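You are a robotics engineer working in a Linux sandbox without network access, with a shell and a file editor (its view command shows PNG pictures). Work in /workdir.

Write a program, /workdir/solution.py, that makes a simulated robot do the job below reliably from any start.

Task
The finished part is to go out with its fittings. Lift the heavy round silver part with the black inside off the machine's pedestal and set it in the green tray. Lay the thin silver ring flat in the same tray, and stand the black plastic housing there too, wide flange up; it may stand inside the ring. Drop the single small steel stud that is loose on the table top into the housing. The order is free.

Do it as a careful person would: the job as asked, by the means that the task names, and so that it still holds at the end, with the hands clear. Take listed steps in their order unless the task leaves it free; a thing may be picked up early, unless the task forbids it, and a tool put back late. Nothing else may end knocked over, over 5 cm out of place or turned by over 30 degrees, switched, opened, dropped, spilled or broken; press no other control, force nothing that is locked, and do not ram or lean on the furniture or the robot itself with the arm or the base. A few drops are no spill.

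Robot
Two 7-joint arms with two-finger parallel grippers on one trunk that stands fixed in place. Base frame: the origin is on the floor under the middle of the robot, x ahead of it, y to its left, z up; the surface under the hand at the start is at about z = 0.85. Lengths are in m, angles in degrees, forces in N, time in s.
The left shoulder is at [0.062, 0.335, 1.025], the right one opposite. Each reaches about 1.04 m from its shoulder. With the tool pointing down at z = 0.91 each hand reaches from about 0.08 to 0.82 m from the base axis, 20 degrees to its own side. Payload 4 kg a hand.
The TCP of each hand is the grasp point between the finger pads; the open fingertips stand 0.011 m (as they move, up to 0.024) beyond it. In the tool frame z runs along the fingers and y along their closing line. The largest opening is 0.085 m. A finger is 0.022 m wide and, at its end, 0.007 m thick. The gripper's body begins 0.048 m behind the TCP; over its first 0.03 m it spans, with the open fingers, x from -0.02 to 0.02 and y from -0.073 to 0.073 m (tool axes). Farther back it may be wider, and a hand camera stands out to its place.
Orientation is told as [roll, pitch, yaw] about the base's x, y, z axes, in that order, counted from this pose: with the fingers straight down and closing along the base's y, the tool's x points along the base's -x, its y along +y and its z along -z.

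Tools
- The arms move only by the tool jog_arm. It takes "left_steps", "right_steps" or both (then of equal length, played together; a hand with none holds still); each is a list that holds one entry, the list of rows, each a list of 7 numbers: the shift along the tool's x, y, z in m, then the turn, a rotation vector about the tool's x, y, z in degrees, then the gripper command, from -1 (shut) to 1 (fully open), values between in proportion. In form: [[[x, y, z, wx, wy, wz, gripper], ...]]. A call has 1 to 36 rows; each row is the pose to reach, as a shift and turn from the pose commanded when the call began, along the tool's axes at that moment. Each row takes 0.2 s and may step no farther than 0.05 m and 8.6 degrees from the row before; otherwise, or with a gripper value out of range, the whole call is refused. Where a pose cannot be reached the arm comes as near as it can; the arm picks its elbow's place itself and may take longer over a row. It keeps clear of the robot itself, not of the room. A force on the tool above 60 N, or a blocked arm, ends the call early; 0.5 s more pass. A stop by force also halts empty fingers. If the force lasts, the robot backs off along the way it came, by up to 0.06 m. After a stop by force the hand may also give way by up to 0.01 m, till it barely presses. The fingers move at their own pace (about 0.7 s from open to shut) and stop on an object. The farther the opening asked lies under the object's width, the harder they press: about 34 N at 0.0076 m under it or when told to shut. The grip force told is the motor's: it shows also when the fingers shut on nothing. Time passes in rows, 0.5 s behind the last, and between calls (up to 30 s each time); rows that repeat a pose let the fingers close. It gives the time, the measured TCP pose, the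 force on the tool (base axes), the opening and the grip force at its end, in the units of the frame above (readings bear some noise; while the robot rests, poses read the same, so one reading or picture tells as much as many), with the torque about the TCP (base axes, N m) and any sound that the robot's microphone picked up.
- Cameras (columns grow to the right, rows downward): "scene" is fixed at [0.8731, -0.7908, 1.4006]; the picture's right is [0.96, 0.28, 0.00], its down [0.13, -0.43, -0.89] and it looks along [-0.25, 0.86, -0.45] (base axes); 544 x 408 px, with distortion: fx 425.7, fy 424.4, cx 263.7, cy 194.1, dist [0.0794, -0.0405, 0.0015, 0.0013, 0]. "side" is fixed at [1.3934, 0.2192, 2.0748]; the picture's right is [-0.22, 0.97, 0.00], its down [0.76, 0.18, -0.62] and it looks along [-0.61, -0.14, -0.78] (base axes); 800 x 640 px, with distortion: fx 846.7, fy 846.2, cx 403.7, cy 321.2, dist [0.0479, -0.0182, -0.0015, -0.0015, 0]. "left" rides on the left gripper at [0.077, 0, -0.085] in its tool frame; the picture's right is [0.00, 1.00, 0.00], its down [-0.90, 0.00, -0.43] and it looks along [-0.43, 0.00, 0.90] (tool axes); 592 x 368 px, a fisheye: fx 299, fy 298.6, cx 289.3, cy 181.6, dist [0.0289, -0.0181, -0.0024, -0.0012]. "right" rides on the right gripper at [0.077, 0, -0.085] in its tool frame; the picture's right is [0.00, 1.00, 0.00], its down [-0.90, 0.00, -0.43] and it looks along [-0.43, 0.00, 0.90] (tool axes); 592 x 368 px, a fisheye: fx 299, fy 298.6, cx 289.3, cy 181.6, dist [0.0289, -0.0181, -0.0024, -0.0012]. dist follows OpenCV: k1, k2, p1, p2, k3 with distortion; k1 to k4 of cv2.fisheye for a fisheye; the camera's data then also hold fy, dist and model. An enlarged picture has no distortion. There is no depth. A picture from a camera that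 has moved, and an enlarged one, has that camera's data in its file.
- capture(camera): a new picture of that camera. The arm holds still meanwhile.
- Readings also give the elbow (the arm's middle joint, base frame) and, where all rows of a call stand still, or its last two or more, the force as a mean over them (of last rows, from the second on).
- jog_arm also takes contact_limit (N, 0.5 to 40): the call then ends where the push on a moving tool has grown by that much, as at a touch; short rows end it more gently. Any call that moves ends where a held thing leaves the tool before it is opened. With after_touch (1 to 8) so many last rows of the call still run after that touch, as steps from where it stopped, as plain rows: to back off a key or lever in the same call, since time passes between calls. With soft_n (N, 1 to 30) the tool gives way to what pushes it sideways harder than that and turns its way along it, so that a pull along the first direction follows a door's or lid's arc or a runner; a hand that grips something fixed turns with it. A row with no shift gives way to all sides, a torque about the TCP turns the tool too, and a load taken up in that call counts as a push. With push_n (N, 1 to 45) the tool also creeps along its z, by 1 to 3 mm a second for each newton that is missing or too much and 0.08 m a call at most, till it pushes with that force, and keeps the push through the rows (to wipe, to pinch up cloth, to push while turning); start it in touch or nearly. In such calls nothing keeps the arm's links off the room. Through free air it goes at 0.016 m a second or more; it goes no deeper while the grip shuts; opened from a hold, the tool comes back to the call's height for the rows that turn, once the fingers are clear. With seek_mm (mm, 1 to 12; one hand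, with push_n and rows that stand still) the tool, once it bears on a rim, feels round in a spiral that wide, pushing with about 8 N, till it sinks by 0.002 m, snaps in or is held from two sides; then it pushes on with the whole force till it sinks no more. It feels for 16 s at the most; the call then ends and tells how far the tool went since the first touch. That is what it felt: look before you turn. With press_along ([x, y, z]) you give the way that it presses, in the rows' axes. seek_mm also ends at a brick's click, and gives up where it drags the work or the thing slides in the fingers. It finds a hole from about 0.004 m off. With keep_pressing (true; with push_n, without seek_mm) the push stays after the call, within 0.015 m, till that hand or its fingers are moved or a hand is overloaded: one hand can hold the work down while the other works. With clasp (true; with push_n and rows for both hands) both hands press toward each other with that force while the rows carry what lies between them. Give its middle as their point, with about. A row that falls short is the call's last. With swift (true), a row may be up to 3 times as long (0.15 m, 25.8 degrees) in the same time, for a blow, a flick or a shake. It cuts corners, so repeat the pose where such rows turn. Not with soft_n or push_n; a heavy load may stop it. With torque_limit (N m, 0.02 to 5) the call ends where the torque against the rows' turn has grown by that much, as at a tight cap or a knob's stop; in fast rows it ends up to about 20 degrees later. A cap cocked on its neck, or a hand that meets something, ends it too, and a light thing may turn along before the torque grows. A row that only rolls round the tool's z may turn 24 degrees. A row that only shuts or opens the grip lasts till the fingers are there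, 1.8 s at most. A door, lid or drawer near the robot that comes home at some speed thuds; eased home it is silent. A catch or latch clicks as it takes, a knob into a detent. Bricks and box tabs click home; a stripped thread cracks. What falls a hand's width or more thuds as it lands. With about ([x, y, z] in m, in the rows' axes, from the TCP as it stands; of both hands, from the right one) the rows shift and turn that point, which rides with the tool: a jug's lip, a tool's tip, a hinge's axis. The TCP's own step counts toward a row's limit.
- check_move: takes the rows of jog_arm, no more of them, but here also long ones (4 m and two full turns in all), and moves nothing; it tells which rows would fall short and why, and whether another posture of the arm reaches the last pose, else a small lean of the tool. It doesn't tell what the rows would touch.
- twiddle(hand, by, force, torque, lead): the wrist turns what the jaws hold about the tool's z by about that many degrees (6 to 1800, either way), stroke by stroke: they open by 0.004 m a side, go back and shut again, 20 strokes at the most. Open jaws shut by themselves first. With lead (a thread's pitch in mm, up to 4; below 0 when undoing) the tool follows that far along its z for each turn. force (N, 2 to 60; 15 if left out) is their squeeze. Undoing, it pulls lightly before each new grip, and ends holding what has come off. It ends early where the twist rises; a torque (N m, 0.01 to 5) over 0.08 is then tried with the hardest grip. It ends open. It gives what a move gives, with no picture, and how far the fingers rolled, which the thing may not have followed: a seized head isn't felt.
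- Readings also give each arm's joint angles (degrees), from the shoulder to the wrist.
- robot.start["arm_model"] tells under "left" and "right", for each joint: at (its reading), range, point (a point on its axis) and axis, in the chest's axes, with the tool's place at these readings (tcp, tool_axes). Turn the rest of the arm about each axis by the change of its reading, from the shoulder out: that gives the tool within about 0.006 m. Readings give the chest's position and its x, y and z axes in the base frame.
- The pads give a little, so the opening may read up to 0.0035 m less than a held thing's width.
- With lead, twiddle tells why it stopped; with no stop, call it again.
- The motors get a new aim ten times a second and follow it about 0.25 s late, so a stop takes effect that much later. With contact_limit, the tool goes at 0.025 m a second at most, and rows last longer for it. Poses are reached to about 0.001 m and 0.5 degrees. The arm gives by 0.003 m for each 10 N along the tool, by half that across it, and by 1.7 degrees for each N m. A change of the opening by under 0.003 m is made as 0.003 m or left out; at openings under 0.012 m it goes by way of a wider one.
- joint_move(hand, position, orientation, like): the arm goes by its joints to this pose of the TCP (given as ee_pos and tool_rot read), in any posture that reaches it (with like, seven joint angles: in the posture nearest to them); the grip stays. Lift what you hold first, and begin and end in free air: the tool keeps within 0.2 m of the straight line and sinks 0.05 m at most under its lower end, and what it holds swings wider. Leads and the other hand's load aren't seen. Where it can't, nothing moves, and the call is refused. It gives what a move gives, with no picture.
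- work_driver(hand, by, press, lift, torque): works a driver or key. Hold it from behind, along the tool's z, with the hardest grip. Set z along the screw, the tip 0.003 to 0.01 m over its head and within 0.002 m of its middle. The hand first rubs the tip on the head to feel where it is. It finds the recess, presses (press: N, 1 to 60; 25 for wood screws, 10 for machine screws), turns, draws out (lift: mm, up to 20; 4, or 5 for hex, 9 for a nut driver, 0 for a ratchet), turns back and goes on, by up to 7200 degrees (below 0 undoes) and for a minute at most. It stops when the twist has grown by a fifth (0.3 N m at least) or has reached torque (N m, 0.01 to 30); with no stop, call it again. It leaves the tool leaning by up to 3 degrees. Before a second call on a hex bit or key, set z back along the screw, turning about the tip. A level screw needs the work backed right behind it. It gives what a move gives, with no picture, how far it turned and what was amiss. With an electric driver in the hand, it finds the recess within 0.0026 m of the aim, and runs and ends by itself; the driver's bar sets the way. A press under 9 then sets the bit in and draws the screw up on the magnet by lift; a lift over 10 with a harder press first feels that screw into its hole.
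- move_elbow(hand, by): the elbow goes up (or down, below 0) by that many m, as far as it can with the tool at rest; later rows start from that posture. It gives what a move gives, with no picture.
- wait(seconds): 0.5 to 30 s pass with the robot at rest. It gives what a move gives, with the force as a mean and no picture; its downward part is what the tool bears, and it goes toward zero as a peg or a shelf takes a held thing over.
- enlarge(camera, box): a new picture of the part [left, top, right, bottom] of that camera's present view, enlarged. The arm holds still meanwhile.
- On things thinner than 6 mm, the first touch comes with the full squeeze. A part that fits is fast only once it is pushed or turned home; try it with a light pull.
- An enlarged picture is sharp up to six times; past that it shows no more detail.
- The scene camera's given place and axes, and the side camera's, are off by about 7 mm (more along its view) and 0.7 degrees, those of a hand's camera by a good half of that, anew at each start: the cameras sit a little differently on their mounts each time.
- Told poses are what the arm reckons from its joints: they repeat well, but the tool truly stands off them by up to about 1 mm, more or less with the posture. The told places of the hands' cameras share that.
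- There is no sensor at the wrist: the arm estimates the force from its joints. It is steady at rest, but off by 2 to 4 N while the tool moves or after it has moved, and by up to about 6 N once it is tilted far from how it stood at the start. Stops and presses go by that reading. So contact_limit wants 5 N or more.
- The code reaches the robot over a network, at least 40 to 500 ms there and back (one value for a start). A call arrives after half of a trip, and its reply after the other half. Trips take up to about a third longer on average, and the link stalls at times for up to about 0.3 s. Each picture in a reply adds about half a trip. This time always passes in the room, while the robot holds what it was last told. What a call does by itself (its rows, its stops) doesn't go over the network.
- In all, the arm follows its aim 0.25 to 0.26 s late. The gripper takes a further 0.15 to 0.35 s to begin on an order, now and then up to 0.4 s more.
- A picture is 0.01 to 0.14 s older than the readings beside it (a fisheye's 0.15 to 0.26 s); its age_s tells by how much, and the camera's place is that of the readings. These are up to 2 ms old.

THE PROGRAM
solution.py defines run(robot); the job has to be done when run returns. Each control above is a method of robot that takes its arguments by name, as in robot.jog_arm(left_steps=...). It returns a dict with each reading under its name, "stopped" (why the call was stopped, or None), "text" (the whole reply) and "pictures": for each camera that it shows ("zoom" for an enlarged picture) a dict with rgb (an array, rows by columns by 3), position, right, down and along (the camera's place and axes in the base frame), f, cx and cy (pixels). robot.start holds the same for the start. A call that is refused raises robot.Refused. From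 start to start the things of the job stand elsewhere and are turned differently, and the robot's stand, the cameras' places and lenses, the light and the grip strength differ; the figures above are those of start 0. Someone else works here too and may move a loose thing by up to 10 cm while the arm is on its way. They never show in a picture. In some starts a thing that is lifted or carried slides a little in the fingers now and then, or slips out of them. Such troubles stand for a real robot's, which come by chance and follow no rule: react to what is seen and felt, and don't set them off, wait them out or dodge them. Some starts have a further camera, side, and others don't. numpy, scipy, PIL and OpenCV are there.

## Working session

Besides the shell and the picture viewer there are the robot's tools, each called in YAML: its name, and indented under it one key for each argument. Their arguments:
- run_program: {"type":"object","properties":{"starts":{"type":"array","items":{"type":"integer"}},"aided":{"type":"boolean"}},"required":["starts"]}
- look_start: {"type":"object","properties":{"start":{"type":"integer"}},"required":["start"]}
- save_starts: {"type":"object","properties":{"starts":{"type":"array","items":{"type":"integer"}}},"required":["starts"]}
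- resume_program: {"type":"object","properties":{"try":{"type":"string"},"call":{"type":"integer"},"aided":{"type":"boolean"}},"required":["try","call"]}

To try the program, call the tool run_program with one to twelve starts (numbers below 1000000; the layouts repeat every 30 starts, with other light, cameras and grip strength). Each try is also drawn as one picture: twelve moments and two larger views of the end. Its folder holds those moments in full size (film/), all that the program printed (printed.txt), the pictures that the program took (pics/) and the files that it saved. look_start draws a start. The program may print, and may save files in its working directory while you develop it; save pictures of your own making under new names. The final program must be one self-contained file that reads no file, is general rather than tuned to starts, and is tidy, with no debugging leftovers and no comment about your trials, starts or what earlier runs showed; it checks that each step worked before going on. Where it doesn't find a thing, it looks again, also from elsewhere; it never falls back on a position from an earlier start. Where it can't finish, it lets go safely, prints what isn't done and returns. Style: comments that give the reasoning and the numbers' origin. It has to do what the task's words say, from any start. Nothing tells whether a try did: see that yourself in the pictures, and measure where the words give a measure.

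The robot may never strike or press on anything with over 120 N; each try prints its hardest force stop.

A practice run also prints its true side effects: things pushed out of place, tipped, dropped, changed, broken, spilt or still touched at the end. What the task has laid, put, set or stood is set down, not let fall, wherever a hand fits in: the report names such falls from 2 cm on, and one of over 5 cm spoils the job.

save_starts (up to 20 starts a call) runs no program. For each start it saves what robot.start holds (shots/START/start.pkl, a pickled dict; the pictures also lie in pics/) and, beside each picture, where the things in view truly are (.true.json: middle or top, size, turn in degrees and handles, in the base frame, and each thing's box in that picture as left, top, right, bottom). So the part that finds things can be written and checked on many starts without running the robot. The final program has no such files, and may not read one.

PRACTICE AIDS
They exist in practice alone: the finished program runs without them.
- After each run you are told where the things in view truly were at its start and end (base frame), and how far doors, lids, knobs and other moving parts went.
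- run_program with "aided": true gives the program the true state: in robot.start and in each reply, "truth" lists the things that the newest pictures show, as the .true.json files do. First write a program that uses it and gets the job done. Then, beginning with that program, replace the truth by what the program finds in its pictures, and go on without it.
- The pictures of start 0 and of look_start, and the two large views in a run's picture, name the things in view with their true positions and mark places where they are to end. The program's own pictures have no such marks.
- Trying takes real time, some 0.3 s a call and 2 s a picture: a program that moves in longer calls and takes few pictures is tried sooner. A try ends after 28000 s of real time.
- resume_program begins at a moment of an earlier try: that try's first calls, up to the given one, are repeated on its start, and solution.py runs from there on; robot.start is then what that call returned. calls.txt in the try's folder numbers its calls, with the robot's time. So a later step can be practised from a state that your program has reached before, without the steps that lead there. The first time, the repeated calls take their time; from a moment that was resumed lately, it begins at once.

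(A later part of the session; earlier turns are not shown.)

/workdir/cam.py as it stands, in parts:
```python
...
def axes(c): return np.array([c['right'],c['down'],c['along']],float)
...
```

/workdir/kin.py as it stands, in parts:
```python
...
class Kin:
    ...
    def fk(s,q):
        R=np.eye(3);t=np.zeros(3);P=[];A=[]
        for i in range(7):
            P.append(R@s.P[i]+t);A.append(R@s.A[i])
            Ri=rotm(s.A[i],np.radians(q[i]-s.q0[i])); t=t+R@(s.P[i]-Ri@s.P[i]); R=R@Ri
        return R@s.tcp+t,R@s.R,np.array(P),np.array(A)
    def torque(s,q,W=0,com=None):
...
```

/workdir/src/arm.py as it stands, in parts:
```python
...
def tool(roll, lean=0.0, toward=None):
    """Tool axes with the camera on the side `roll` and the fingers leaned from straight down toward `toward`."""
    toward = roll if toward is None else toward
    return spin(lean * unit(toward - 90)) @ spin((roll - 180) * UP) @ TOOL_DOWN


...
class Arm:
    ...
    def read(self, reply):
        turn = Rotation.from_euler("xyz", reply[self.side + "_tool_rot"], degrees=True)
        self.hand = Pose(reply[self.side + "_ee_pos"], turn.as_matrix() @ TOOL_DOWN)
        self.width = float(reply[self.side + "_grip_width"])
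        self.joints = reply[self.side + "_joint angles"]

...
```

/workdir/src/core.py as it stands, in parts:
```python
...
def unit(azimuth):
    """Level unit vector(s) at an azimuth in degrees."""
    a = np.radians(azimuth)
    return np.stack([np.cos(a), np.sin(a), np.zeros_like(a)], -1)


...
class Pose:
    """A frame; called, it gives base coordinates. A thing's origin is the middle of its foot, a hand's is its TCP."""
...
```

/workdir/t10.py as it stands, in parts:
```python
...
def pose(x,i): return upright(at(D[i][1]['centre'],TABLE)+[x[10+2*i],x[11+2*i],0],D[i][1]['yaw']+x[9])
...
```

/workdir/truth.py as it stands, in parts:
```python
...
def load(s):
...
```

View /workdir/v/m1.png

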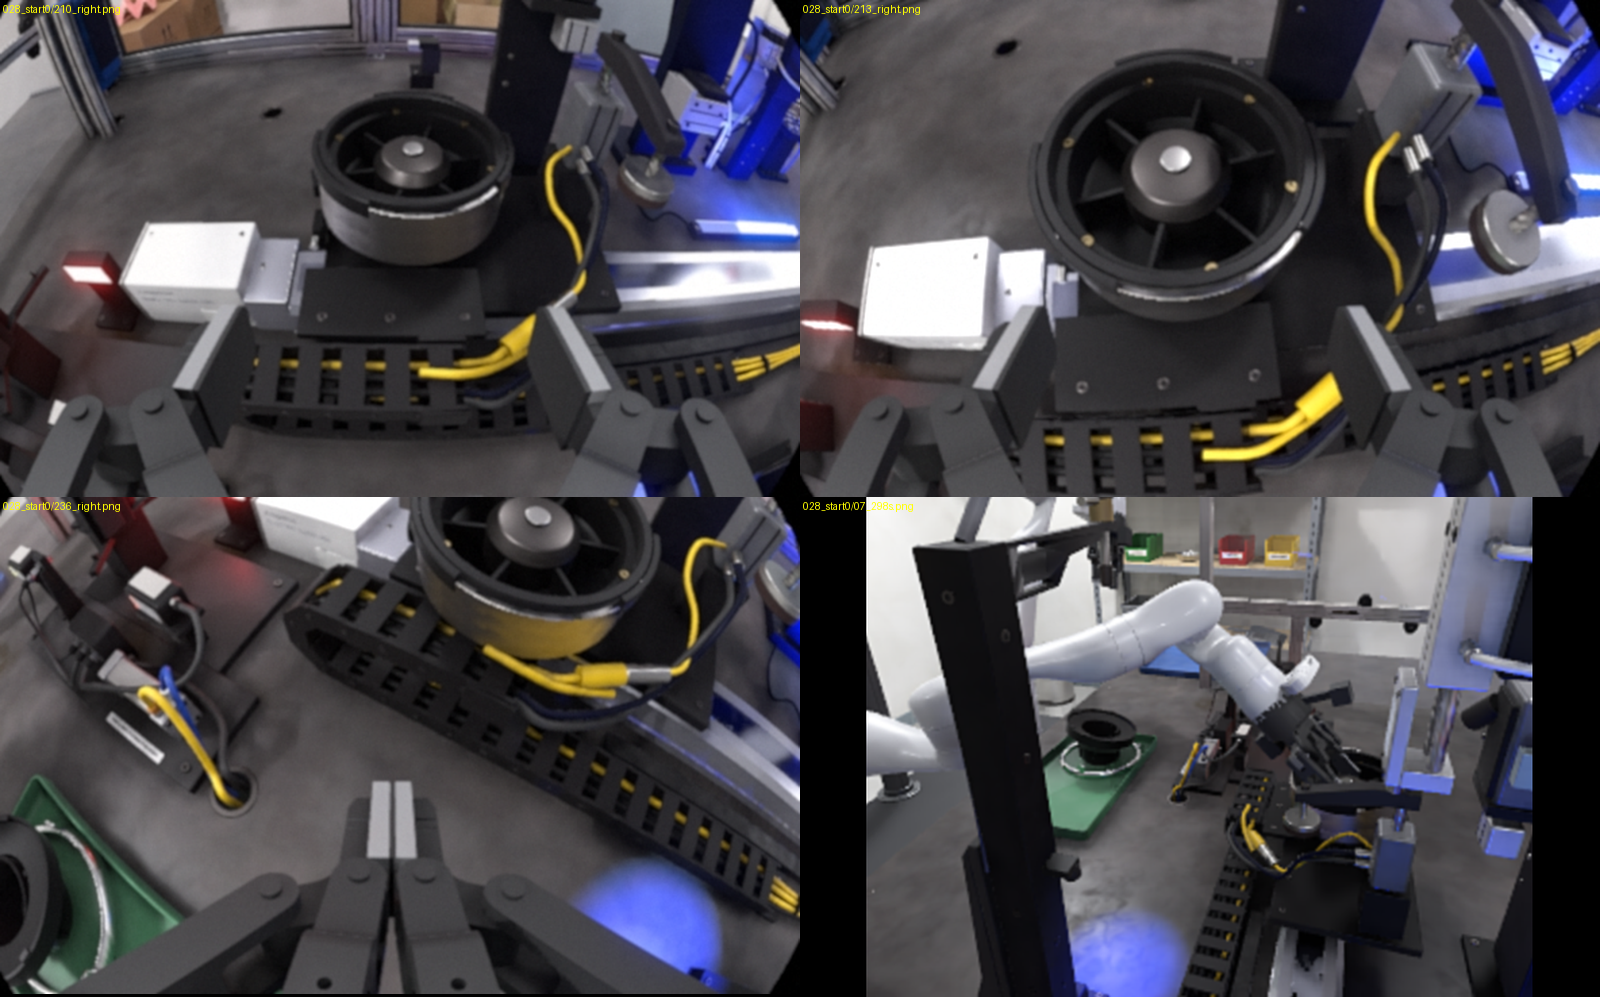

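```bash
cd /workdir && cat > t20.py <<'E'
import pickle,numpy as np
from kin import *
from scipy.optimize import least_squares
exec(open('src/core.py').read()); exec(open('src/arm.py').read())
np.set_printoptions(precision=2,suppress=True,linewidth=200)
K=Kin(pickle.load(open('shots/0/start.pkl','rb')),'right')
def ik(pose,q0,ez):
    def f(q):
        p,R,P,A=K.fk(q); return np.r_[(p-pose.origin)*100,Rotation.from_matrix(R@pose.axes.T).as_rotvec()*10,(P[3][2]-ez)*30]
    r=least_squares(f,q0); return r.x,r.cost
if __name__=='__main__':
  for ped in ((0.93,-0.135),(0.93,-0.085),(0.98,-0.185),(0.98,-0.085)):
    print(ped)
    for off in (0,0.05,0.07):
      c=np.array([*ped,1.02])+off*unit(203)
      for lean in (47,55,62,70):
        best=[]
        for way in (-10,0,10,20):
          for ez in (1.12,1.17,1.22,1.27):
            q,cost=ik(Pose(c-0.0064*unit(way),tool(way,lean)),[45,75,105,57,-91,64,10],ez)
            if cost<0.01: best.append((round(K.torque(q,14)[1],1),way,ez,np.round(q).astype(int).tolist(),np.round(K.torque(q,14)[2:6],1).tolist()))
        best.sort(); print('  ',off,lean,best[0] if best else None,[b[:3] for b in best[1:4]])
E
python3 t20.py
```

```text
(0.93, -0.135)
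   0 47 (np.float64(38.8), 0, 1.17, [35, 69, 83, 39, -76, 55, 6], [-10.5, 5.7, 0.4, 5.3]) [(np.float64(38.8), 10, 1.17), (np.float64(39.0), 10, 1.22), (np.float64(39.1), 0, 1.22)]
   0 55 (np.float64(36.9), 0, 1.17, [42, 69, 82, 53, -82, 42, 17], [-13.4, 6.9, 1.2, 5.7]) [(np.float64(37.0), 10, 1.17), (np.float64(37.1), 0, 1.12), (np.float64(37.3), 0, 1.22)]
   0 62 (np.float64(35.6), 0, 1.17, [45, 69, 78, 62, -92, 32, 29], [-14.8, 7.9, 1.6, 5.6]) [(np.float64(35.7), 0, 1.12), (np.float64(35.9), 10, 1.17), (np.float64(36.0), 10, 1.12)]
   0 70 (np.float64(34.5), 0, 1.12, [49, 76, 87, 69, -117, 30, 44], [-17.0, 4.7, 2.3, 4.9]) [(np.float64(34.7), 0, 1.17), (np.float64(34.9), -10, 1.12), (np.float64(35.0), 10, 1.12)]
   0.05 47 (np.float64(34.8), 0, 1.17, [43, 69, 92, 58, -87, 57, 20], [-13.9, 5.1, 1.5, 5.0]) [(np.float64(34.8), 0, 1.22), (np.float64(34.9), 10, 1.22), (np.float64(35.1), -10, 1.17)]
   0.05 55 (np.float64(33.0), 0, 1.17, [48, 69, 88, 69, -94, 46, 30], [-15.7, 6.3, 2.1, 5.1]) [(np.float64(33.1), 0, 1.22), (np.float64(33.3), -10, 1.17), (np.float64(33.4), 0, 1.12)]
   0.05 62 (np.float64(31.9), 0, 1.17, [51, 69, 85, 76, -106, 36, 43], [-16.6, 7.1, 2.6, 4.6]) [(np.float64(32.1), -10, 1.17), (np.float64(32.1), 0, 1.12), (np.float64(32.1), 0, 1.22)]
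   0.05 70 (np.float64(31.0), 0, 1.12, [54, 76, 90, 82, -127, 36, 55], [-18.1, 4.5, 3.3, 3.9]) [(np.float64(31.1), -10, 1.12), (np.float64(31.1), 0, 1.17), (np.float64(31.2), -10, 1.17)]
   0.07 47 (np.float64(33.2), 0, 1.22, [45, 62, 79, 64, -76, 48, 23], [-13.4, 9.2, 1.5, 4.9]) [(np.float64(33.3), 0, 1.17), (np.float64(33.4), 10, 1.22), (np.float64(33.5), -10, 1.22)]
   0.07 55 (np.float64(31.6), 0, 1.17, [50, 69, 90, 74, -98, 47, 35], [-16.2, 6.2, 2.5, 4.9]) [(np.float64(31.6), 0, 1.22), (np.float64(31.8), -10, 1.17), (np.float64(31.8), -10, 1.22)]
   0.07 62 (np.float64(30.5), 0, 1.17, [53, 69, 87, 81, -109, 38, 48], [-17.0, 6.9, 2.9, 4.3]) [(np.float64(30.6), -10, 1.17), (np.float64(30.6), 0, 1.22), (np.float64(30.8), -10, 1.12)]
   0.07 70 (np.float64(29.7), -10, 1.12, [59, 76, 90, 82, -107, 26, 33], [-18.9, 4.7, 1.6, 5.7]) [(np.float64(29.7), 0, 1.17), (np.float64(29.8), -10, 1.17), (np.float64(29.8), 0, 1.12)]
(0.93, -0.085)
   0 47 (np.float64(39.8), 10, 1.17, [34, 69, 82, 36, -82, 56, 14], [-9.1, 5.7, 1.1, 5.1]) [(np.float64(40.1), 0, 1.17), (np.float64(40.1), 10, 1.12), (np.float64(40.1), 10, 1.22)]
   0 55 (np.float64(37.9), 10, 1.17, [41, 69, 81, 51, -91, 45, 29], [-12.3, 6.9, 2.0, 5.2]) [(np.float64(38.0), 0, 1.17), (np.float64(38.1), 10, 1.12), (np.float64(38.2), 0, 1.12)]
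   0 62 (np.float64(36.7), 0, 1.12, [48, 76, 92, 57, -93, 39, 16], [-15.4, 3.4, 1.1, 6.1]) [(np.float64(36.7), 0, 1.17), (np.float64(36.7), 10, 1.12), (np.float64(36.7), 10, 1.17)]
   0 70 (np.float64(35.5), 0, 1.12, [51, 76, 86, 64, -104, 25, 31], [-16.6, 4.9, 1.5, 5.8]) [(np.float64(35.7), 10, 1.12), (np.float64(35.8), 0, 1.17), (np.float64(35.9), 10, 1.17)]
   0.05 47 (np.float64(35.8), 0, 1.17, [45, 69, 90, 53, -81, 56, 11], [-13.3, 5.2, 0.8, 5.2]) [(np.float64(35.8), 0, 1.22), (np.float64(35.8), 10, 1.17), (np.float64(35.8), 10, 1.22)]
   0.05 55 (np.float64(34.0), 0, 1.17, [51, 69, 86, 64, -86, 43, 20], [-15.4, 6.5, 1.4, 5.5]) [(np.float64(34.1), 0, 1.22), (np.float64(34.1), 10, 1.17), (np.float64(34.2), 10, 1.22)]
   0.05 62 (np.float64(32.7), 0, 1.17, [54, 69, 83, 72, -96, 32, 32], [-16.4, 7.3, 1.8, 5.4]) [(np.float64(32.9), 0, 1.12), (np.float64(33.0), 10, 1.17), (np.float64(33.1), 0, 1.22)]
   0.05 70 (np.float64(31.8), 0, 1.12, [57, 76, 89, 78, -118, 30, 46], [-18.1, 4.6, 2.4, 4.7]) [(np.float64(31.9), 0, 1.17), (np.float64(32.2), -10, 1.12), (np.float64(32.2), 10, 1.12)]
   0.07 47 (np.float64(34.2), 0, 1.17, [48, 69, 92, 59, -84, 57, 16], [-14.3, 5.2, 1.2, 5.1]) [(np.float64(34.2), 0, 1.22), (np.float64(34.2), 10, 1.22), (np.float64(34.3), 10, 1.17)]
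   0.07 55 (np.float64(32.4), 0, 1.17, [53, 69, 89, 70, -90, 44, 25], [-16.0, 6.3, 1.8, 5.3]) [(np.float64(32.5), 0, 1.22), (np.float64(32.6), 10, 1.22), (np.float64(32.7), 10, 1.17)]
   0.07 62 (np.float64(31.3), 0, 1.17, [56, 69, 85, 77, -101, 34, 37], [-16.9, 7.1, 2.2, 5.1]) [(np.float64(31.5), 0, 1.12), (np.float64(31.5), 0, 1.22), (np.float64(31.6), 10, 1.17)]
   0.07 70 (np.float64(30.4), 0, 1.12, [59, 76, 90, 83, -122, 33, 50], [-18.4, 4.5, 2.8, 4.4]) [(np.float64(30.5), 0, 1.17), (np.float64(30.7), -10, 1.12), (np.float64(30.9), -10, 1.17)]
(0.98, -0.185)
   0 47 (np.float64(42.3), 10, 1.17, [16, 69, 62, 17, -66, 56, 11], [-3.4, 9.7, 0.9, 5.2]) [(np.float64(42.4), 0, 1.17), (np.float64(42.5), 10, 1.12), (np.float64(42.6), 0, 1.12)]
   0 55 (np.float64(40.2), 0, 1.17, [29, 69, 73, 39, -73, 42, 12], [-9.9, 8.4, 0.8, 5.8]) [(np.float64(40.3), 0, 1.12), (np.float64(40.4), 10, 1.17), (np.float64(40.5), 10, 1.12)]
   0 62 (np.float64(38.8), 0, 1.12, [35, 76, 91, 50, -101, 40, 24], [-13.5, 3.2, 1.7, 5.8]) [(np.float64(38.9), 0, 1.17), (np.float64(39.1), -10, 1.12), (np.float64(39.2), 10, 1.12)]
   0 70 (np.float64(37.6), 0, 1.12, [39, 76, 84, 59, -115, 29, 43], [-15.0, 5.0, 2.3, 4.9]) [(np.float64(37.9), -10, 1.12), (np.float64(38.0), 0, 1.17), (np.float64(38.1), 10, 1.12)]
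   0.05 47 (np.float64(38.0), 0, 1.17, [32, 69, 86, 45, -85, 57, 17], [-11.3, 5.2, 1.3, 5.1]) [(np.float64(38.2), 0, 1.22), (np.float64(38.3), -10, 1.17), (np.float64(38.3), 10, 1.17)]
   0.05 55 (np.float64(36.2), 0, 1.17, [38, 69, 84, 58, -93, 45, 29], [-13.8, 6.5, 2.1, 5.2]) [(np.float64(36.4), -10, 1.17), (np.float64(36.4), 0, 1.12), (np.float64(36.4), 0, 1.22)]
   0.05 62 (np.float64(35.0), 0, 1.17, [41, 69, 81, 66, -104, 36, 43], [-15.0, 7.5, 2.6, 4.6]) [(np.float64(35.1), -10, 1.12), (np.float64(35.1), -10, 1.17), (np.float64(35.1), 0, 1.12)]
   0.05 70 (np.float64(34.0), -10, 1.12, [47, 76, 87, 69, -103, 25, 29], [-17.5, 4.8, 1.4, 6.0]) [(np.float64(34.0), 0, 1.12), (np.float64(34.2), -10, 1.17), (np.float64(34.2), 0, 1.17)]
   0.07 47 (np.float64(36.5), 0, 1.17, [35, 69, 89, 52, -89, 58, 22], [-12.6, 5.0, 1.7, 4.9]) [(np.float64(36.5), 0, 1.22), (np.float64(36.7), -10, 1.17), (np.float64(36.8), -10, 1.22)]
   0.07 55 (np.float64(34.7), 0, 1.17, [40, 69, 87, 64, -97, 47, 34], [-14.6, 6.3, 2.4, 4.9]) [(np.float64(34.8), -10, 1.17), (np.float64(34.8), 0, 1.22), (np.float64(35.0), -10, 1.12)]
   0.07 62 (np.float64(33.5), -10, 1.17, [45, 69, 81, 68, -86, 30, 21], [-16.1, 7.6, 1.2, 5.9]) [(np.float64(33.6), -10, 1.12), (np.float64(33.6), 0, 1.17), (np.float64(33.7), 0, 1.12)]
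   0.07 70 (np.float64(32.5), -10, 1.12, [49, 76, 88, 74, -109, 27, 36], [-18.0, 4.7, 1.8, 5.5]) [(np.float64(32.7), -10, 1.17), (np.float64(32.7), 0, 1.12), (np.float64(32.8), 0, 1.17)]
(0.98, -0.085)
   0 47 None []
   0 55 (np.float64(42.0), 10, 1.12, [31, 76, 97, 29, -99, 51, 12], [-8.3, 0.1, 1.0, 5.8]) [(np.float64(42.0), 10, 1.17), (np.float64(42.3), 20, 1.17), (np.float64(42.4), 0, 1.12)]
   0 62 (np.float64(40.5), 10, 1.12, [37, 76, 89, 43, -103, 41, 27], [-11.6, 3.2, 1.9, 5.7]) [(np.float64(40.7), 0, 1.12), (np.float64(40.7), 10, 1.17), (np.float64(41.0), 0, 1.17)]
   0 70 (np.float64(39.4), 0, 1.12, [43, 76, 80, 48, -85, 23, 13], [-13.8, 5.8, 0.6, 6.6]) [(np.float64(39.4), 10, 1.12), (np.float64(39.7), 10, 1.17), (np.float64(39.9), 0, 1.17)]
   0.05 47 (np.float64(39.7), 10, 1.17, [33, 69, 82, 37, -84, 57, 17], [-9.2, 5.6, 1.3, 5.1]) [(np.float64(39.9), 0, 1.17), (np.float64(40.0), 10, 1.12), (np.float64(40.0), 10, 1.22)]
   0.05 55 (np.float64(37.8), 10, 1.17, [40, 69, 81, 52, -93, 46, 31], [-12.3, 6.8, 2.2, 5.0]) [(np.float64(37.9), 0, 1.17), (np.float64(38.0), 0, 1.12), (np.float64(38.0), 10, 1.12)]
   0.05 62 (np.float64(36.5), 0, 1.12, [47, 76, 92, 58, -97, 39, 19], [-15.4, 3.4, 1.3, 6.0]) [(np.float64(36.6), 0, 1.17), (np.float64(36.7), 10, 1.12), (np.float64(36.7), 10, 1.17)]
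   0.05 70 (np.float64(35.4), 0, 1.12, [50, 76, 86, 65, -109, 27, 36], [-16.7, 4.9, 1.8, 5.5]) [(np.float64(35.6), 0, 1.17), (np.float64(35.6), 10, 1.12), (np.float64(35.8), 10, 1.17)]
   0.07 47 (np.float64(38.1), 0, 1.17, [39, 69, 85, 42, -76, 55, 5], [-11.3, 5.5, 0.4, 5.3]) [(np.float64(38.1), 10, 1.17), (np.float64(38.2), 10, 1.22), (np.float64(38.4), 0, 1.22)]
   0.07 55 (np.float64(36.2), 0, 1.17, [45, 69, 83, 56, -81, 42, 15], [-14.0, 6.8, 1.1, 5.7]) [(np.float64(36.3), 10, 1.17), (np.float64(36.4), 0, 1.12), (np.float64(36.5), 0, 1.22)]
   0.07 62 (np.float64(35.0), 0, 1.12, [49, 76, 94, 64, -101, 41, 25], [-16.3, 3.4, 1.8, 5.8]) [(np.float64(35.0), 0, 1.17), (np.float64(35.2), 10, 1.17), (np.float64(35.3), 10, 1.12)]
   0.07 70 (np.float64(33.9), 0, 1.12, [52, 76, 87, 71, -115, 29, 42], [-17.4, 4.7, 2.2, 5.1]) [(np.float64(34.1), 0, 1.17), (np.float64(34.2), 10, 1.12), (np.float64(34.3), -10, 1.12)]
```

```bash
cd /workdir && for r in 010_start10 011_start17 012_start17 013_start0; do echo "== $r"; cut -c1-190 runs/$r/printed.txt | head -34; done; sed -n '/^def run/,$p' runs/010_start10/solution.py | head -60
```

```text
== 010_start10
near 15.9 p [ 0.8644 -0.1475  1.0605] e [-0.  0.  0.] r [0.3, 51.8, 168.2] F [-0.6  2.2  1.6] w 0.0296 0.1 q [ 34.  48.  29.  56.  10.  35. -41.] el [ 0.32 -0.16  1.3 ] 
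elbow 20.3 p [ 0.8646 -0.1479  1.0599] e [-0. -0. -0.] r [0.3, 51.9, 168.3] F [-1.7 -1.3 -1. ] w 0.0296 0.0 q [ 49.  71. 101.  57. -80.  57.   0.] el [ 0.33 -0.04  1.15] 
t_joint angles: [48.8, 71.3, 101.2, 57.1, -79.5, 57.2, 0.0]
right_elbow: [0.3331, -0.037, 1.1529]
chest position: [-0.0, 0.0001, 1.0246]
chest axes: [[1.0, 0.0, 0.0], [0.0, 1.0, 0.0], [0.0, 0.0, 1.0]]
above 22.6 p [ 0.9632 -0.1483  1.0502] e [-1. -1.  0.] r [-0.1, 52.3, 167.9] F [ 0.4  0.8 -0.4] w 0.0296 0.1 q [ 22.  72. 106.   2. -78.  63. -33.] el [ 0.44 -0.2   1.15] 
touch 27.1 p [ 0.9639 -0.1485  1.0114] e [0. 0. 0.] r [-0.3, 51.9, 167.7] F [-1.6 -0.3  1. ] w 0.0296 0.0 q [ 28.  78. 110.  19. -86.  60. -24.] el [ 0.43 -0.15  1.11] 18 (right hand): the f
grip 30.2 p [ 0.9645 -0.1499  1.0136] e [ 1. -1.  1.] r [-0.6, 51.8, 167.6] F [ 0.  -2.5  1.7] w 0.0212 36.9 q [ 28.  77. 110.  19. -86.  60. -24.] el [ 0.43 -0.15  1.11] 
      [([0.98, -0.084, 0.992], 0, -90.0, [0.962, 1.022])]
pull 32.3 p [ 0.963  -0.1469  1.0144] e [-1.  2. -8.] r [0.3, 51.2, 168.4] F [-1.3 -0.3 -2.7] w 0.0204 36.9 q [ 27.  77. 110.  15. -85.  61. -26.] el [ 0.43 -0.16  1.12] 
drag 34.3 p [ 0.9468 -0.1474  1.0194] e [ 3.  1. -7.] r [0.1, 52.1, 167.2] F [10.2  3.6 -5.4] w 0.0192 36.6 q [ 34.  78. 110.  29. -86.  60. -19.] el [ 0.41 -0.11  1.11] 
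drag 36.2 p [ 0.9252 -0.1476  1.0223] e [ 1.  1. -9.] r [1.0, 51.7, 168.8] F [-1.4  0.1 -9. ] w 0.0192 36.7 q [ 38.  78. 108.  39. -86.  60. -11.] el [ 0.39 -0.09  1.11] 
      [([0.949, -0.082, 0.997], 5, -95.0, [0.96, 1.035])]
drag 38.8 p [ 0.9051 -0.1478  1.0294] e [ 1.  1. -5.] r [1.0, 51.9, 168.8] F [ 1.1  0.9 -9. ] w 0.0192 36.5 q [ 42.  78. 110.  47. -88.  61.  -6.] el [ 0.38 -0.06  1.11] 
drag 40.9 p [ 0.8845 -0.1477  1.038 ] e [ 1.  1. -3.] r [1.2, 51.9, 169.1] F [ -0.7   0.1 -12.2] w 0.0196 36.8 q [ 46.  77. 109.  53. -88.  61.  -2.] el [ 0.36 -0.05  1.11] 
      [([0.908, -0.085, 1.004], 9, -95.0, [0.957, 1.051])]
drag 43.8 p [ 0.864  -0.148   1.0482] e [ 0.  1. -2.] r [0.1, 52.0, 168.2] F [ -2.5  -0.9 -10.6] w 0.02 36.5 q [ 48.  77. 110.  59. -90.  62.   1.] el [ 0.34 -0.03  1.12] 
drag 45.8 p [ 0.8441 -0.1482  1.0588] e [ 0.  0. -1.] r [0.0, 51.9, 168.4] F [ -1.5  -1.1 -10.6] w 0.02 36.6 q [ 51.  76. 111.  63. -89.  63.   4.] el [ 0.33 -0.02  1.12] 
      [([0.865, -0.089, 1.008], 21, -93.0, [0.946, 1.07])]
drag 48.4 p [ 0.8245 -0.1478  1.0602] e [ 1.  1. -3.] r [1.2, 51.7, 169.0] F [  2.2  -0.1 -13.7] w 0.02 36.9 q [ 54.  75. 111.  67. -88.  63.   6.] el [ 0.31 -0.01  1.13] 
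drag 51.2 p [ 0.8039 -0.1479  1.0638] e [0. 1. 0.] r [0.3, 52.0, 168.3] F [ -0.6  -0.2 -13. ] w 0.02 36.7 q [ 57.  75. 112.  73. -89.  64.   9.] el [0.3  0.   1.13] 
      [([0.828, -0.09, 1.011], 23, -95.0, [0.945, 1.077])]
drag 53.8 p [ 0.7843 -0.1475  1.064 ] e [0. 1. 0.] r [0.3, 52.1, 168.3] F [ -0.6   2.3 -13.9] w 0.02 36.5 q [ 60.  75. 113.  77. -89.  64.  11.] el [0.28 0.01 1.13] 
drag 56.4 p [ 0.7649 -0.1484  1.0632] e [ 1.  0. -0.] r [0.2, 52.1, 168.2] F [  0.6   1.4 -13.8] w 0.02 37.0 q [ 62.  75. 113.  81. -88.  63.  14.] el [0.26 0.02 1.13] 
      [([0.789, -0.091, 1.01], 23, -95.0, [0.944, 1.076])]
drag 59.0 p [ 0.7445 -0.1479  1.0633] e [ 1.  1. -0.] r [0.2, 52.1, 168.2] F [ -0.9   0.4 -14.5] w 0.02 36.6 q [ 65.  74. 113.  85. -88.  63.  15.] el [0.24 0.03 1.13] 
drag 60.9 p [ 0.7241 -0.1481  1.0631] e [ 0.  0. -1.] r [0.1, 52.1, 168.2] F [ -0.3  -0.4 -13.3] w 0.02 36.7 q [ 67.  75. 115.  89. -89.  64.  17.] el [0.23 0.04 1.13] 
      [([0.749, -0.09, 1.01], 23, -95.0, [0.944, 1.076])]
wait 67.5 p [ 0.7244 -0.1482  1.0632] e [ 1.  0. -0.] r [0.1, 52.1, 168.2] F [  0.   -0.5 -13.4] w 0.02 36.5 q [ 67.  75. 115.  89. -89.  64.  17.] el [0.23 0.04 1.13] 
      [([0.749, -0.09, 1.01], 23, -95.0, [0.944, 1.076])]
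== 011_start17
touch 26.6 p [ 0.9118 -0.1957  1.0064] e [0. 0. 0.] r [-0.1, 44.3, 168.2] F [-2.8 -0.4  1.9] w 0.0299 0.2 q [ 34.  72.  92.  40. -76.  61.  -4.] el [ 0.4  -0.11  1.15] 17 (right hand): the f
grip 28.7 p [ 0.9125 -0.1976  1.0074] e [ 1. -2.  1.] r [0.2, 43.7, 167.7] F [0.5 0.3 3.3] w 0.0223 21.4 q [ 33.  72.  92.  38. -75.  62.  -7.] el [ 0.4  -0.12  1.15] 
drag 32.3 p [ 0.8842 -0.1908  1.0151] e [ 2.  5. -8.] r [0.9, 43.9, 168.6] F [ 4.2  6.3 -8.6] w 0.0189 22.1 q [ 40.  70.  92.  48. -74.  61.  -1.] el [ 0.37 -0.09  1.16] 
drag 35.1 p [ 0.8527 -0.1956  1.0256] e [ 1.  0. -1.] r [0.5, 43.7, 168.3] F [-0.1  2.5 -8.6] w 0.0196 22.0 q [ 44.  68.  93.  58. -75.  60.   5.] el [ 0.35 -0.06  1.18] 
drag 37.4 p [ 0.8231 -0.1962  1.0376] e [ 1. -1.  0.] r [0.1, 43.9, 168.1] F [-1.4  2.4 -6.7] w 0.0216 22.1 q [ 49.  66.  95.  66. -76.  60.   9.] el [ 0.32 -0.05  1.19] 
drag 39.5 p [ 0.7929 -0.1965  1.0481] e [ 1. -1. -2.] r [0.7, 43.7, 168.5] F [-0.7  1.9 -8.9] w 0.0232 22.0 q [ 53.  64.  96.  71. -74.  60.  12.] el [ 0.3  -0.04  1.21] 
drag 41.6 p [ 0.7631 -0.1954  1.0565] e [ 1.  0. -1.] r [0.2, 44.0, 168.2] F [ 2.1  1.2 -9.3] w 0.0237 22.0 q [ 57.  61.  97.  78. -74.  59.  15.] el [ 0.27 -0.02  1.22] 
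drag 43.9 p [ 0.7328 -0.1957  1.0578] e [1. 0. 0.] r [0.2, 44.0, 168.2] F [-0.4  0.9 -9.3] w 0.0237 21.6 q [ 62.  61. 100.  84. -74.  60.  18.] el [ 0.25 -0.01  1.22] 
{'name': 'round part', 'centre': [0.597, -0.092, 0.908], 'size': [0.157, 0.15, 0.06], 'yaw': -93.0, 'tilt': 20, 'foot_top_z': [0.848, 0.967]}
phi -102 tau 52 rho 0 u -0.002 r 0.0645 w 0.032: total 52 depth 12.1 / 10.5 width 0.0232 0.0212 0.0 tilt 0 21 0 dyaw 0.0 3.0 rel [ -3.  -2. -33.]
phi -102 tau 52 rho 0 u -0.01 r 0.0645 w 0.032: total 52 depth 8.5 / 6.4 width 0.0212 0.0156 0.0 tilt 0 27 6 dyaw 2.0 -4.0 rel [  3. -13. -50.]
phi -102 tau 52 rho 0 u 0.006 r 0.0645 w 0.032: total 52 depth -10.2 / -10.1 width 0.0239 0.0 0.0 tilt 6 14 14 dyaw 0.0 -3.0 rel [  2. -19. -71.]
phi -109 tau 45 rho 0 u -0.004 r 0.0645 w 0.032: total 45 depth -6.6 / -7.6 width 0.0255 0.0253 0.0271 tilt 13 15 28 dyaw 7.0 4.0 rel [ 4. -2. -3.]
phi -109 tau 45 rho 0 u 0.004 r 0.0645 w 0.032: total 45 depth -6.9 / -6.6 width 0.0196 0.0232 0.0 tilt 11 18 13 dyaw -9.0 -10.0 rel [  0.  -4. -16.]
phi -109 tau 45 rho 12 u -0.004 r 0.0645 w 0.032: total 46 depth -4.5 / -5.3 width 0.02 0.0 0.0 tilt 16 13 13 dyaw 7.0 0.0 rel [  1. -18. -78.]
phi -120 tau 45 rho 15 u 0.0 r 0.0645 w 0.032: total 47 depth -3.0 / -4.0 width 0.0212 0.0 0.0 tilt 13 12 12 dyaw 4.0 -2.0 rel [ -4. -28. -84.]
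phi -109 tau 38 rho 0 u -0.002 r 0.0645 w 0.032: total 38 depth -14.7 / -15.2 width 0.0113 0.0 0.0 tilt 12 0 0 dyaw 0.0 -2.0 rel [ -7. -15. -55.]
phi -109 tau 50 rho 12 u 0.0 r 0.0645 w 0.032: total 51 depth 0.2 / 0.7 width 0.0265 0.0 0.0 tilt 2 18 18 dyaw 3.0 -13.0 rel [ 14.  -8. -76.]
== 012_start17
above 21.6 p [ 0.924  -0.1327  1.0301] e [-0.  1.  0.] r [0.3, 45.0, 172.4] F [-0.4  0.   1.7] w 0.0692 0.0 q [ 31.  73. 102.  24. -83.  67. -14.] el [ 0.41 -0.13  1.14] 
touch 24.8 p [ 0.9243 -0.1328  1.0101] e [0. 0. 0.] r [0.2, 44.9, 172.3] F [0.3 0.4 2.3] w 0.0692 0.0 q [ 33.  74. 100.  28. -83.  65. -12.] el [ 0.41 -0.12  1.13] 11 (right hand): the force
grip 27.1 p [ 0.9243 -0.1353  1.0118] e [ 0. -3.  2.] r [0.4, 45.1, 172.1] F [-2.6 -1.4  4.3] w 0.0612 21.7 q [ 33.  74. 100.  28. -82.  65. -12.] el [ 0.41 -0.12  1.13] 
([0.931, -0.134, 0.992], 0, -90.0, [0.962, 1.022])
pull 29.3 p [ 0.9241 -0.1334  1.0121] e [-0. -1. -8.] r [0.4, 44.7, 172.4] F [-2.2 -1.8 -3.5] w 0.0612 21.3 q [ 32.  74. 100.  27. -82.  65. -12.] el [ 0.41 -0.12  1.14] 
drag 31.0 p [ 0.9047 -0.1352  1.0157] e [ 0.  1. -8.] r [-0.1, 44.6, 171.9] F [-0.4  2.4 -3.5] w 0.0612 21.9 q [ 37.  73.  99.  37. -82.  64.  -6.] el [ 0.39 -0.1   1.14] 
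     ([0.912, -0.134, 0.996], 4, -89.0, [0.96, 1.031])
drag 33.3 p [ 0.8847 -0.1381  1.0168] e [  0.   1. -11.] r [0.5, 44.4, 172.3] F [ 0.5  0.9 -7.8] w 0.0612 21.8 q [ 41.  73. 101.  45. -84.  65.  -1.] el [ 0.37 -0.07  1.14] 
     ([0.892, -0.137, 0.996], 5, -89.0, [0.959, 1.033])
drag 35.6 p [ 0.8646 -0.1399  1.0172] e [  0.   2. -12.] r [0.9, 44.3, 172.7] F [  2.2   1.1 -10.3] w 0.0612 21.5 q [ 45.  73. 100.  52. -84.  64.   3.] el [ 0.36 -0.06  1.15] 
     ([0.872, -0.14, 0.997], 5, -89.0, [0.959, 1.034])
drag 38.7 p [ 0.8446 -0.1459  1.0291] e [ 0. -1. -0.] r [0.2, 44.7, 172.2] F [  0.    0.9 -10.6] w 0.0612 21.9 q [ 48.  71. 100.  59. -83.  64.   7.] el [ 0.34 -0.04  1.16] 
     ([0.852, -0.144, 1.009], 5, -89.0, [0.971, 1.046])
drag 41.0 p [ 0.8239 -0.148   1.0415] e [-0. -0.  0.] r [0.2, 44.7, 172.2] F [  1.9   1.2 -10.6] w 0.0612 21.1 q [ 51.  70. 102.  63. -84.  65.  10.] el [ 0.32 -0.03  1.16] 
     ([0.831, -0.147, 1.021], 5, -89.0, [0.984, 1.059])
drag 43.5 p [ 0.8044 -0.1513  1.052 ] e [ 0. -0.  0.] r [0.1, 44.7, 172.1] F [  0.4   0.8 -10.2] w 0.0612 21.7 q [ 53.  68. 103.  68. -83.  66.  12.] el [ 0.31 -0.02  1.17] 
     ([0.812, -0.15, 1.032], 5, -89.0, [0.994, 1.069])
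drag 46.5 p [ 0.784  -0.154   1.0524] e [-0. -0.  1.] r [0.1, 44.8, 172.1] F [ -0.1  -0.2 -10.3] w 0.0612 21.6 q [ 56.  68. 103.  73. -83.  65.  15.] el [ 0.29 -0.01  1.18] 
     ([0.791, -0.152, 1.032], 5, -89.0, [0.995, 1.069])
drag 48.8 p [ 0.764  -0.1566  1.0519] e [-0.  0.  0.] r [0.1, 44.8, 172.2] F [-0.2  1.8 -9.2] w 0.0612 21.6 q [ 59.  67. 104.  78. -82.  64.  18.] el [ 0.27 -0.    1.18] 
     ([0.772, -0.155, 1.032], 5, -89.0, [0.994, 1.069])
drag 51.1 p [ 0.7438 -0.1596  1.0516] e [-0.  0. -0.] r [0.1, 44.8, 172.1] F [ 1.4  0.7 -9.1] w 0.0612 22.0 q [ 62.  67. 106.  82. -83.  65.  20.] el [0.26 0.01 1.18] 
     ([0.751, -0.158, 1.031], 5, -89.0, [0.994, 1.069])
([0.592, -0.077, 0.902], 6, -89.0, [0.863, 0.94])
low 60.1 p [ 0.5846 -0.0791  0.9216] e [0. 0. 2.] r [-0.6, 45.1, 171.4] F [-0.5  0.9 -5.7] w 0.0612 21.7 q [ 80.  43.  59. 111. -22.  10. -29.] el [ 0.12 -0.04  1.33] 
az -19 tau 40 u 0 w 0.069: corner 1.0076 1.0105 width 0.0573 0.0 0.0 tilt 10 10 dyaw 0.0 slid -8 -8 [0.592, -0.079, 0.893]
az -19 tau 45 u 0 w 0.069: corner 1.0093 1.0127 width 0.0559 0.0 0.0 tilt 9 9 dyaw 0.0 slid -5 -6 [0.593, -0.081, 0.892]
az -19 tau 45 u -0.004 w 0.069: corner 1.0108 1.0119 width 0.0552 0.032 0.0 tilt 9 9 dyaw 0.0 slid -6 -7 [0.592, -0.082, 0.892]
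az -19 tau 45 u 0.004 w 0.069: corner 1.0088 1.0120 width 0.0564 0.0455 0.0 tilt 9 9 dyaw 1.0 slid -4 -4 [0.592, -0.083, 0.892]
az -19 tau 50 u 0 w 0.069: corner 1.0121 1.0207 width 0.0336 0.0 0.0 tilt 8 8 dyaw 1.0 slid -10 -11 [0.592, -0.085, 0.892]
az -19 tau 50 u 0.004 w 0.069: corner 1.0092 1.0199 width 0.0329 0.0 0.0 tilt 0 0 dyaw 0.0 slid -17 -17 [0.592, -0.088, 0.891]
az -5 tau 47 u 0 w 0.069: corner 0.9899 0.9914 width 0.0616 0.0612 0.0612 tilt 0 0 dyaw 1.0 slid 0 -1 [0.592, -0.095, 0.88]
az 0 tau 47 u 0 w 0.069: corner 0.9902 0.9916 width 0.0621 0.0621 0.0621 tilt 1 1 dyaw 0.0 slid 0 -0 [0.593, -0.092, 0.88]
az 11 tau 50 u 0 w 0.069: corner 0.9937 0.9953 width 0.0612 0.0612 0.0612 tilt 2 3 dyaw -1.0 slid -1 0 [0.592, -0.09, 0.88]
== 013_start0
cal 4.4 p [0.4018 0.0004 1.1252] e [-0.  0. -1.] r [-0.2, 14.9, -0.1] F [-1.2 -1.  -0.3] w 0.0852 0.0 q [ 36.  32.  -4.  50.  -8. 110. 138.] el [ 0.24 -0.2   1.38] 
cal 7.4 p [0.415 0.013 1.126] e [ 0. -0. -0.] r [-0.1, 15.0, -90.4] F [-1.5  0.8  0.7] w 0.0852 0.1 q [ 45.  18.  12.  73. -16.  82.  58.] el [ 0.16 -0.24  1.43] 
cal 10.5 p [0.4275 0.     1.1261] e [-1.  0.  0.] r [-0.2, 15.0, 179.9] F [-1.1 -0.4  0.9] w 0.0852 0.0 q [ 68.  18.  29.  74.   1.  79. -42.] el [ 0.11 -0.21  1.43] 
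([0.635, -0.253, 0.865], 0, 176.0, [0.85, 0.88])
touch 21.4 p [ 0.5845 -0.3135  0.873 ] e [0. 0. 0.] r [-0.2, -0.1, -40.1] F [-0.8  1.   1.6] w 0.0404 0.1 q [ 10.  39.  14.  85. -10.  58. 146.] el [ 0.32 -0.29  1.35] 7 (right hand): the fo
grip 24.3 p [ 0.583  -0.314   0.8773] e [-1. -0.  1.] r [-0.6, 0.3, -40.1] F [-2.7 -0.4  2.1] w 0.0084 33.9 q [ 10.  39.  15.  84. -10.  59. 146.] el [ 0.32 -0.29  1.35] 
([0.631, -0.253, 0.872], 4, 178.0, [0.847, 0.896])
lift 25.9 p [ 0.5833 -0.3142  0.9059] e [-1. -1. -0.] r [0.1, 0.2, -40.1] F [-1.   0.5 -5.4] w 0.0072 33.7 q [ 10.  36.  14.  83. -10.  62. 146.] el [ 0.31 -0.29  1.36] 
([0.63, -0.254, 0.91], 12, 178.0, [0.871, 0.948])
([0.631, -0.254, 0.909], 12, 178.0, [0.871, 0.948])
([0.618, -0.221, 0.865], 0, 178.0, [0.85, 0.88])
touch 41.5 p [ 0.5377 -0.2182  0.8733] e [0. 0. 0.] r [-0.2, 0.2, -91.7] F [-0.5 -0.8  0.7] w 0.0396 0.2 q [ 26.  35.  20.  93. -14.  55.  88.] el [ 0.28 -0.23  1.37] 7 (right hand): the for
grip 44.2 p [ 0.539  -0.2184  0.8764] e [-0. -0.  0.] r [-0.3, 0.0, -92.1] F [-1.1  0.   1.4] w 0.0103 33.6 q [ 26.  35.  20.  92. -14.  56.  87.] el [ 0.28 -0.23  1.37] 
([0.618, -0.222, 0.869], 3, 178.0, [0.85, 0.888])
lift 45.9 p [ 0.5399 -0.2184  0.9057] e [0. 0. 0.] r [0.3, 0.0, -92.1] F [-0.3  0.  -1.1] w 0.0 26.6 q [ 26.  33.  21.  90. -13.  59.  86.] el [ 0.27 -0.23  1.38] 4 (right hand): the held th
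([0.615, -0.222, 0.865], 0, 178.0, [0.85, 0.88])
([0.615, -0.222, 0.865], 0, 178.0, [0.85, 0.88])
([0.611, -0.21, 0.865], 0, 176.0, [0.85, 0.88])
touch 62.1 p [ 0.5464 -0.165   0.8732] e [0. 0. 0.] r [0.1, -0.1, -124.7] F [-1.1 -0.8  0.4] w 0.04 0.6 q [ 33.  38.  24.  88. -17.  58.  51.] el [ 0.28 -0.19  1.35] 7 (right hand): the forc
grip 64.7 p [ 0.5456 -0.1641  0.8766] e [-1.  1.  1.] r [-1.0, 0.3, -125.2] F [-2.6 -0.8  1.6] w 0.0065 33.8 q [ 32.  38.  24.  87. -18.  59.  51.] el [ 0.28 -0.19  1.35] 
([0.607, -0.21, 0.88], 10, 175.0, [0.844, 0.915])
lift 66.2 p [ 0.5465 -0.1642  0.9061] e [0. 0. 0.] r [-0.2, 0.1, -125.3] F [0.3 1.8 1. ] w 0.0 27.3 q [ 33.  36.  24.  85. -16.  62.  49.] el [ 0.27 -0.2   1.36] 4 (right hand): the held thi
([0.609, -0.212, 0.865], 0, 175.0, [0.85, 0.88])
([0.609, -0.212, 0.865], 0, 175.0, [0.85, 0.88])
([0.395, -0.335, 0.86], 0, -17.0, [0.85, 0.869])
grip 90.1 p [ 0.3949 -0.335   0.8776] e [-0.  0. -0.] r [0.0, 0.1, 0.0] F [-1.8  1.  -1.3] w 0.0137 34.0 q [-51.  43. -78. 120.  50.  61. 128.] el [ 0.23 -0.56  1.34] 
lift 91.7 p [ 0.3952 -0.3353  0.9202] e [ 0. -0.  0.] r [0.0, 0.0, 0.0] F [-0.1  0.3  0.4] w 0.0137 34.1 q [-55.  40. -84. 116.  44.  67. 132.] el [ 0.2  -0.55  1.35] 
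([0.395, -0.335, 0.902], 0, -17.0, [0.892, 0.912])
([0.488, 0.345, 0.9], 0, -15.0, [0.85, 0.95])
v 94.2 p [0.5044 0.344  1.0923] e [-0. -1. -0.] r [0.1, 20.1, 0.2] F [-1.1  1.6  0. ] w 0.0852 0.1 q [152. -44. 116.  55.  32. 118. 157.] el [0.32 0.46 1.33] 
v 97.3 p [0.488  0.3622 1.0922] e [ 0.  1. -0.] r [0.2, 20.3, 90.4] F [ 1.1  0.9 -1.2] w 0.0852 0.1 q [127. -25. 129.  79.  -1.  86.  94.] el [0.18 0.46 1.41] 
v 100.5 p [0.4713 0.3461 1.0927] e [-0.  1.  0.] r [0.3, 20.1, -179.7] F [ 1.3 -1.9 -1.9] w 0.0852 0.0 q [127.   2. 137. 103.  -6.  59.  11.] el [0.06 0.3  1.44] 
down 111.7 p [0.4712 0.3909 0.915 ] e [-0. -0.  0.] r [0.1, 0.0, 27.1] F [ 0.1 -0.7  1. ] w 0.0604 0.0 q [132. -32. 126. 105.  30.  59. 134.] el [0.22 0.48 1.39] 
grip 113.5 p [0.4708 0.3898 0.9169] e [-0. -1.  2.] r [-0.7, 0.1, 26.8] F [-1.  -0.4  5. ] w 0.0331 34.2 q [131. -32. 125. 105.  29.  59. 136.] el [0.21 0.48 1.39] 
def run(robot):
    np.set_printoptions(precision=4,suppress=True,linewidth=200)
    R=Arm(robot,'right'); L=Arm(robot,'left')
    C=np.array([t for t in robot.start['truth'] if t['name']=='round part'][0]['centre']); C[2]=0
    L.go(([0.33,0.36,1.2],None))
    R.go(([0.4,C[1]+0.03,1.15],tool(90)),([0.45,C[1]+0.03,1.15],tool(0,10)),([0.70,C[1]-0.02,1.10],tool(-12,50)))
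    R.jaws(0.030)
    def tr():
        r=robot.capture(camera='right'); t=[t for t in r.get('truth',[]) if t['name']=='round part']; print('     ',[(x['centre'],x['tilt'],x['yaw'],x['foot_top_z']) for x in t]); return t[0]
    az,t=-12,(52 if C[0]>0.95 else 45)
    u=np.array([np.cos(np.radians(az)),np.sin(np.radians(az)),0]); v=np.array([u[1],-u[0],0])
    p=C-0.002*u+0.0645*v
    R.go((p+[-0.1,0,1.06],tool(az,t))); R.show('near')
    r=robot.move_elbow(hand='right',by=-0.15); R.read(r); R.show('elbow'); print(r['text'][-200:])
    R.go((p+[0,0,1.05],tool(az,t))); R.show('above')
    R.go((p+[0,0,0.975],tool(az,t)),step=0.003,contact_limit=8); R.show('touch')
    R.go((R.p+[0,0,0.001],None))
    R.jaws(0); R.show('grip'); tr()
    z0=R.p[2]
    R.go((R.cp+[0,0,0.010],None),step=0.004); R.show('pull')
    for k in range(12):
        z=min(R.p[2]+0.012,z0+0.05)
        R.go(([R.cp[0]-0.02,R.cp[1],z],None),step=0.005); R.show('drag')
        if k%2: tr()
    R.read(robot.wait(seconds=5)); R.show('wait'); tr()
```

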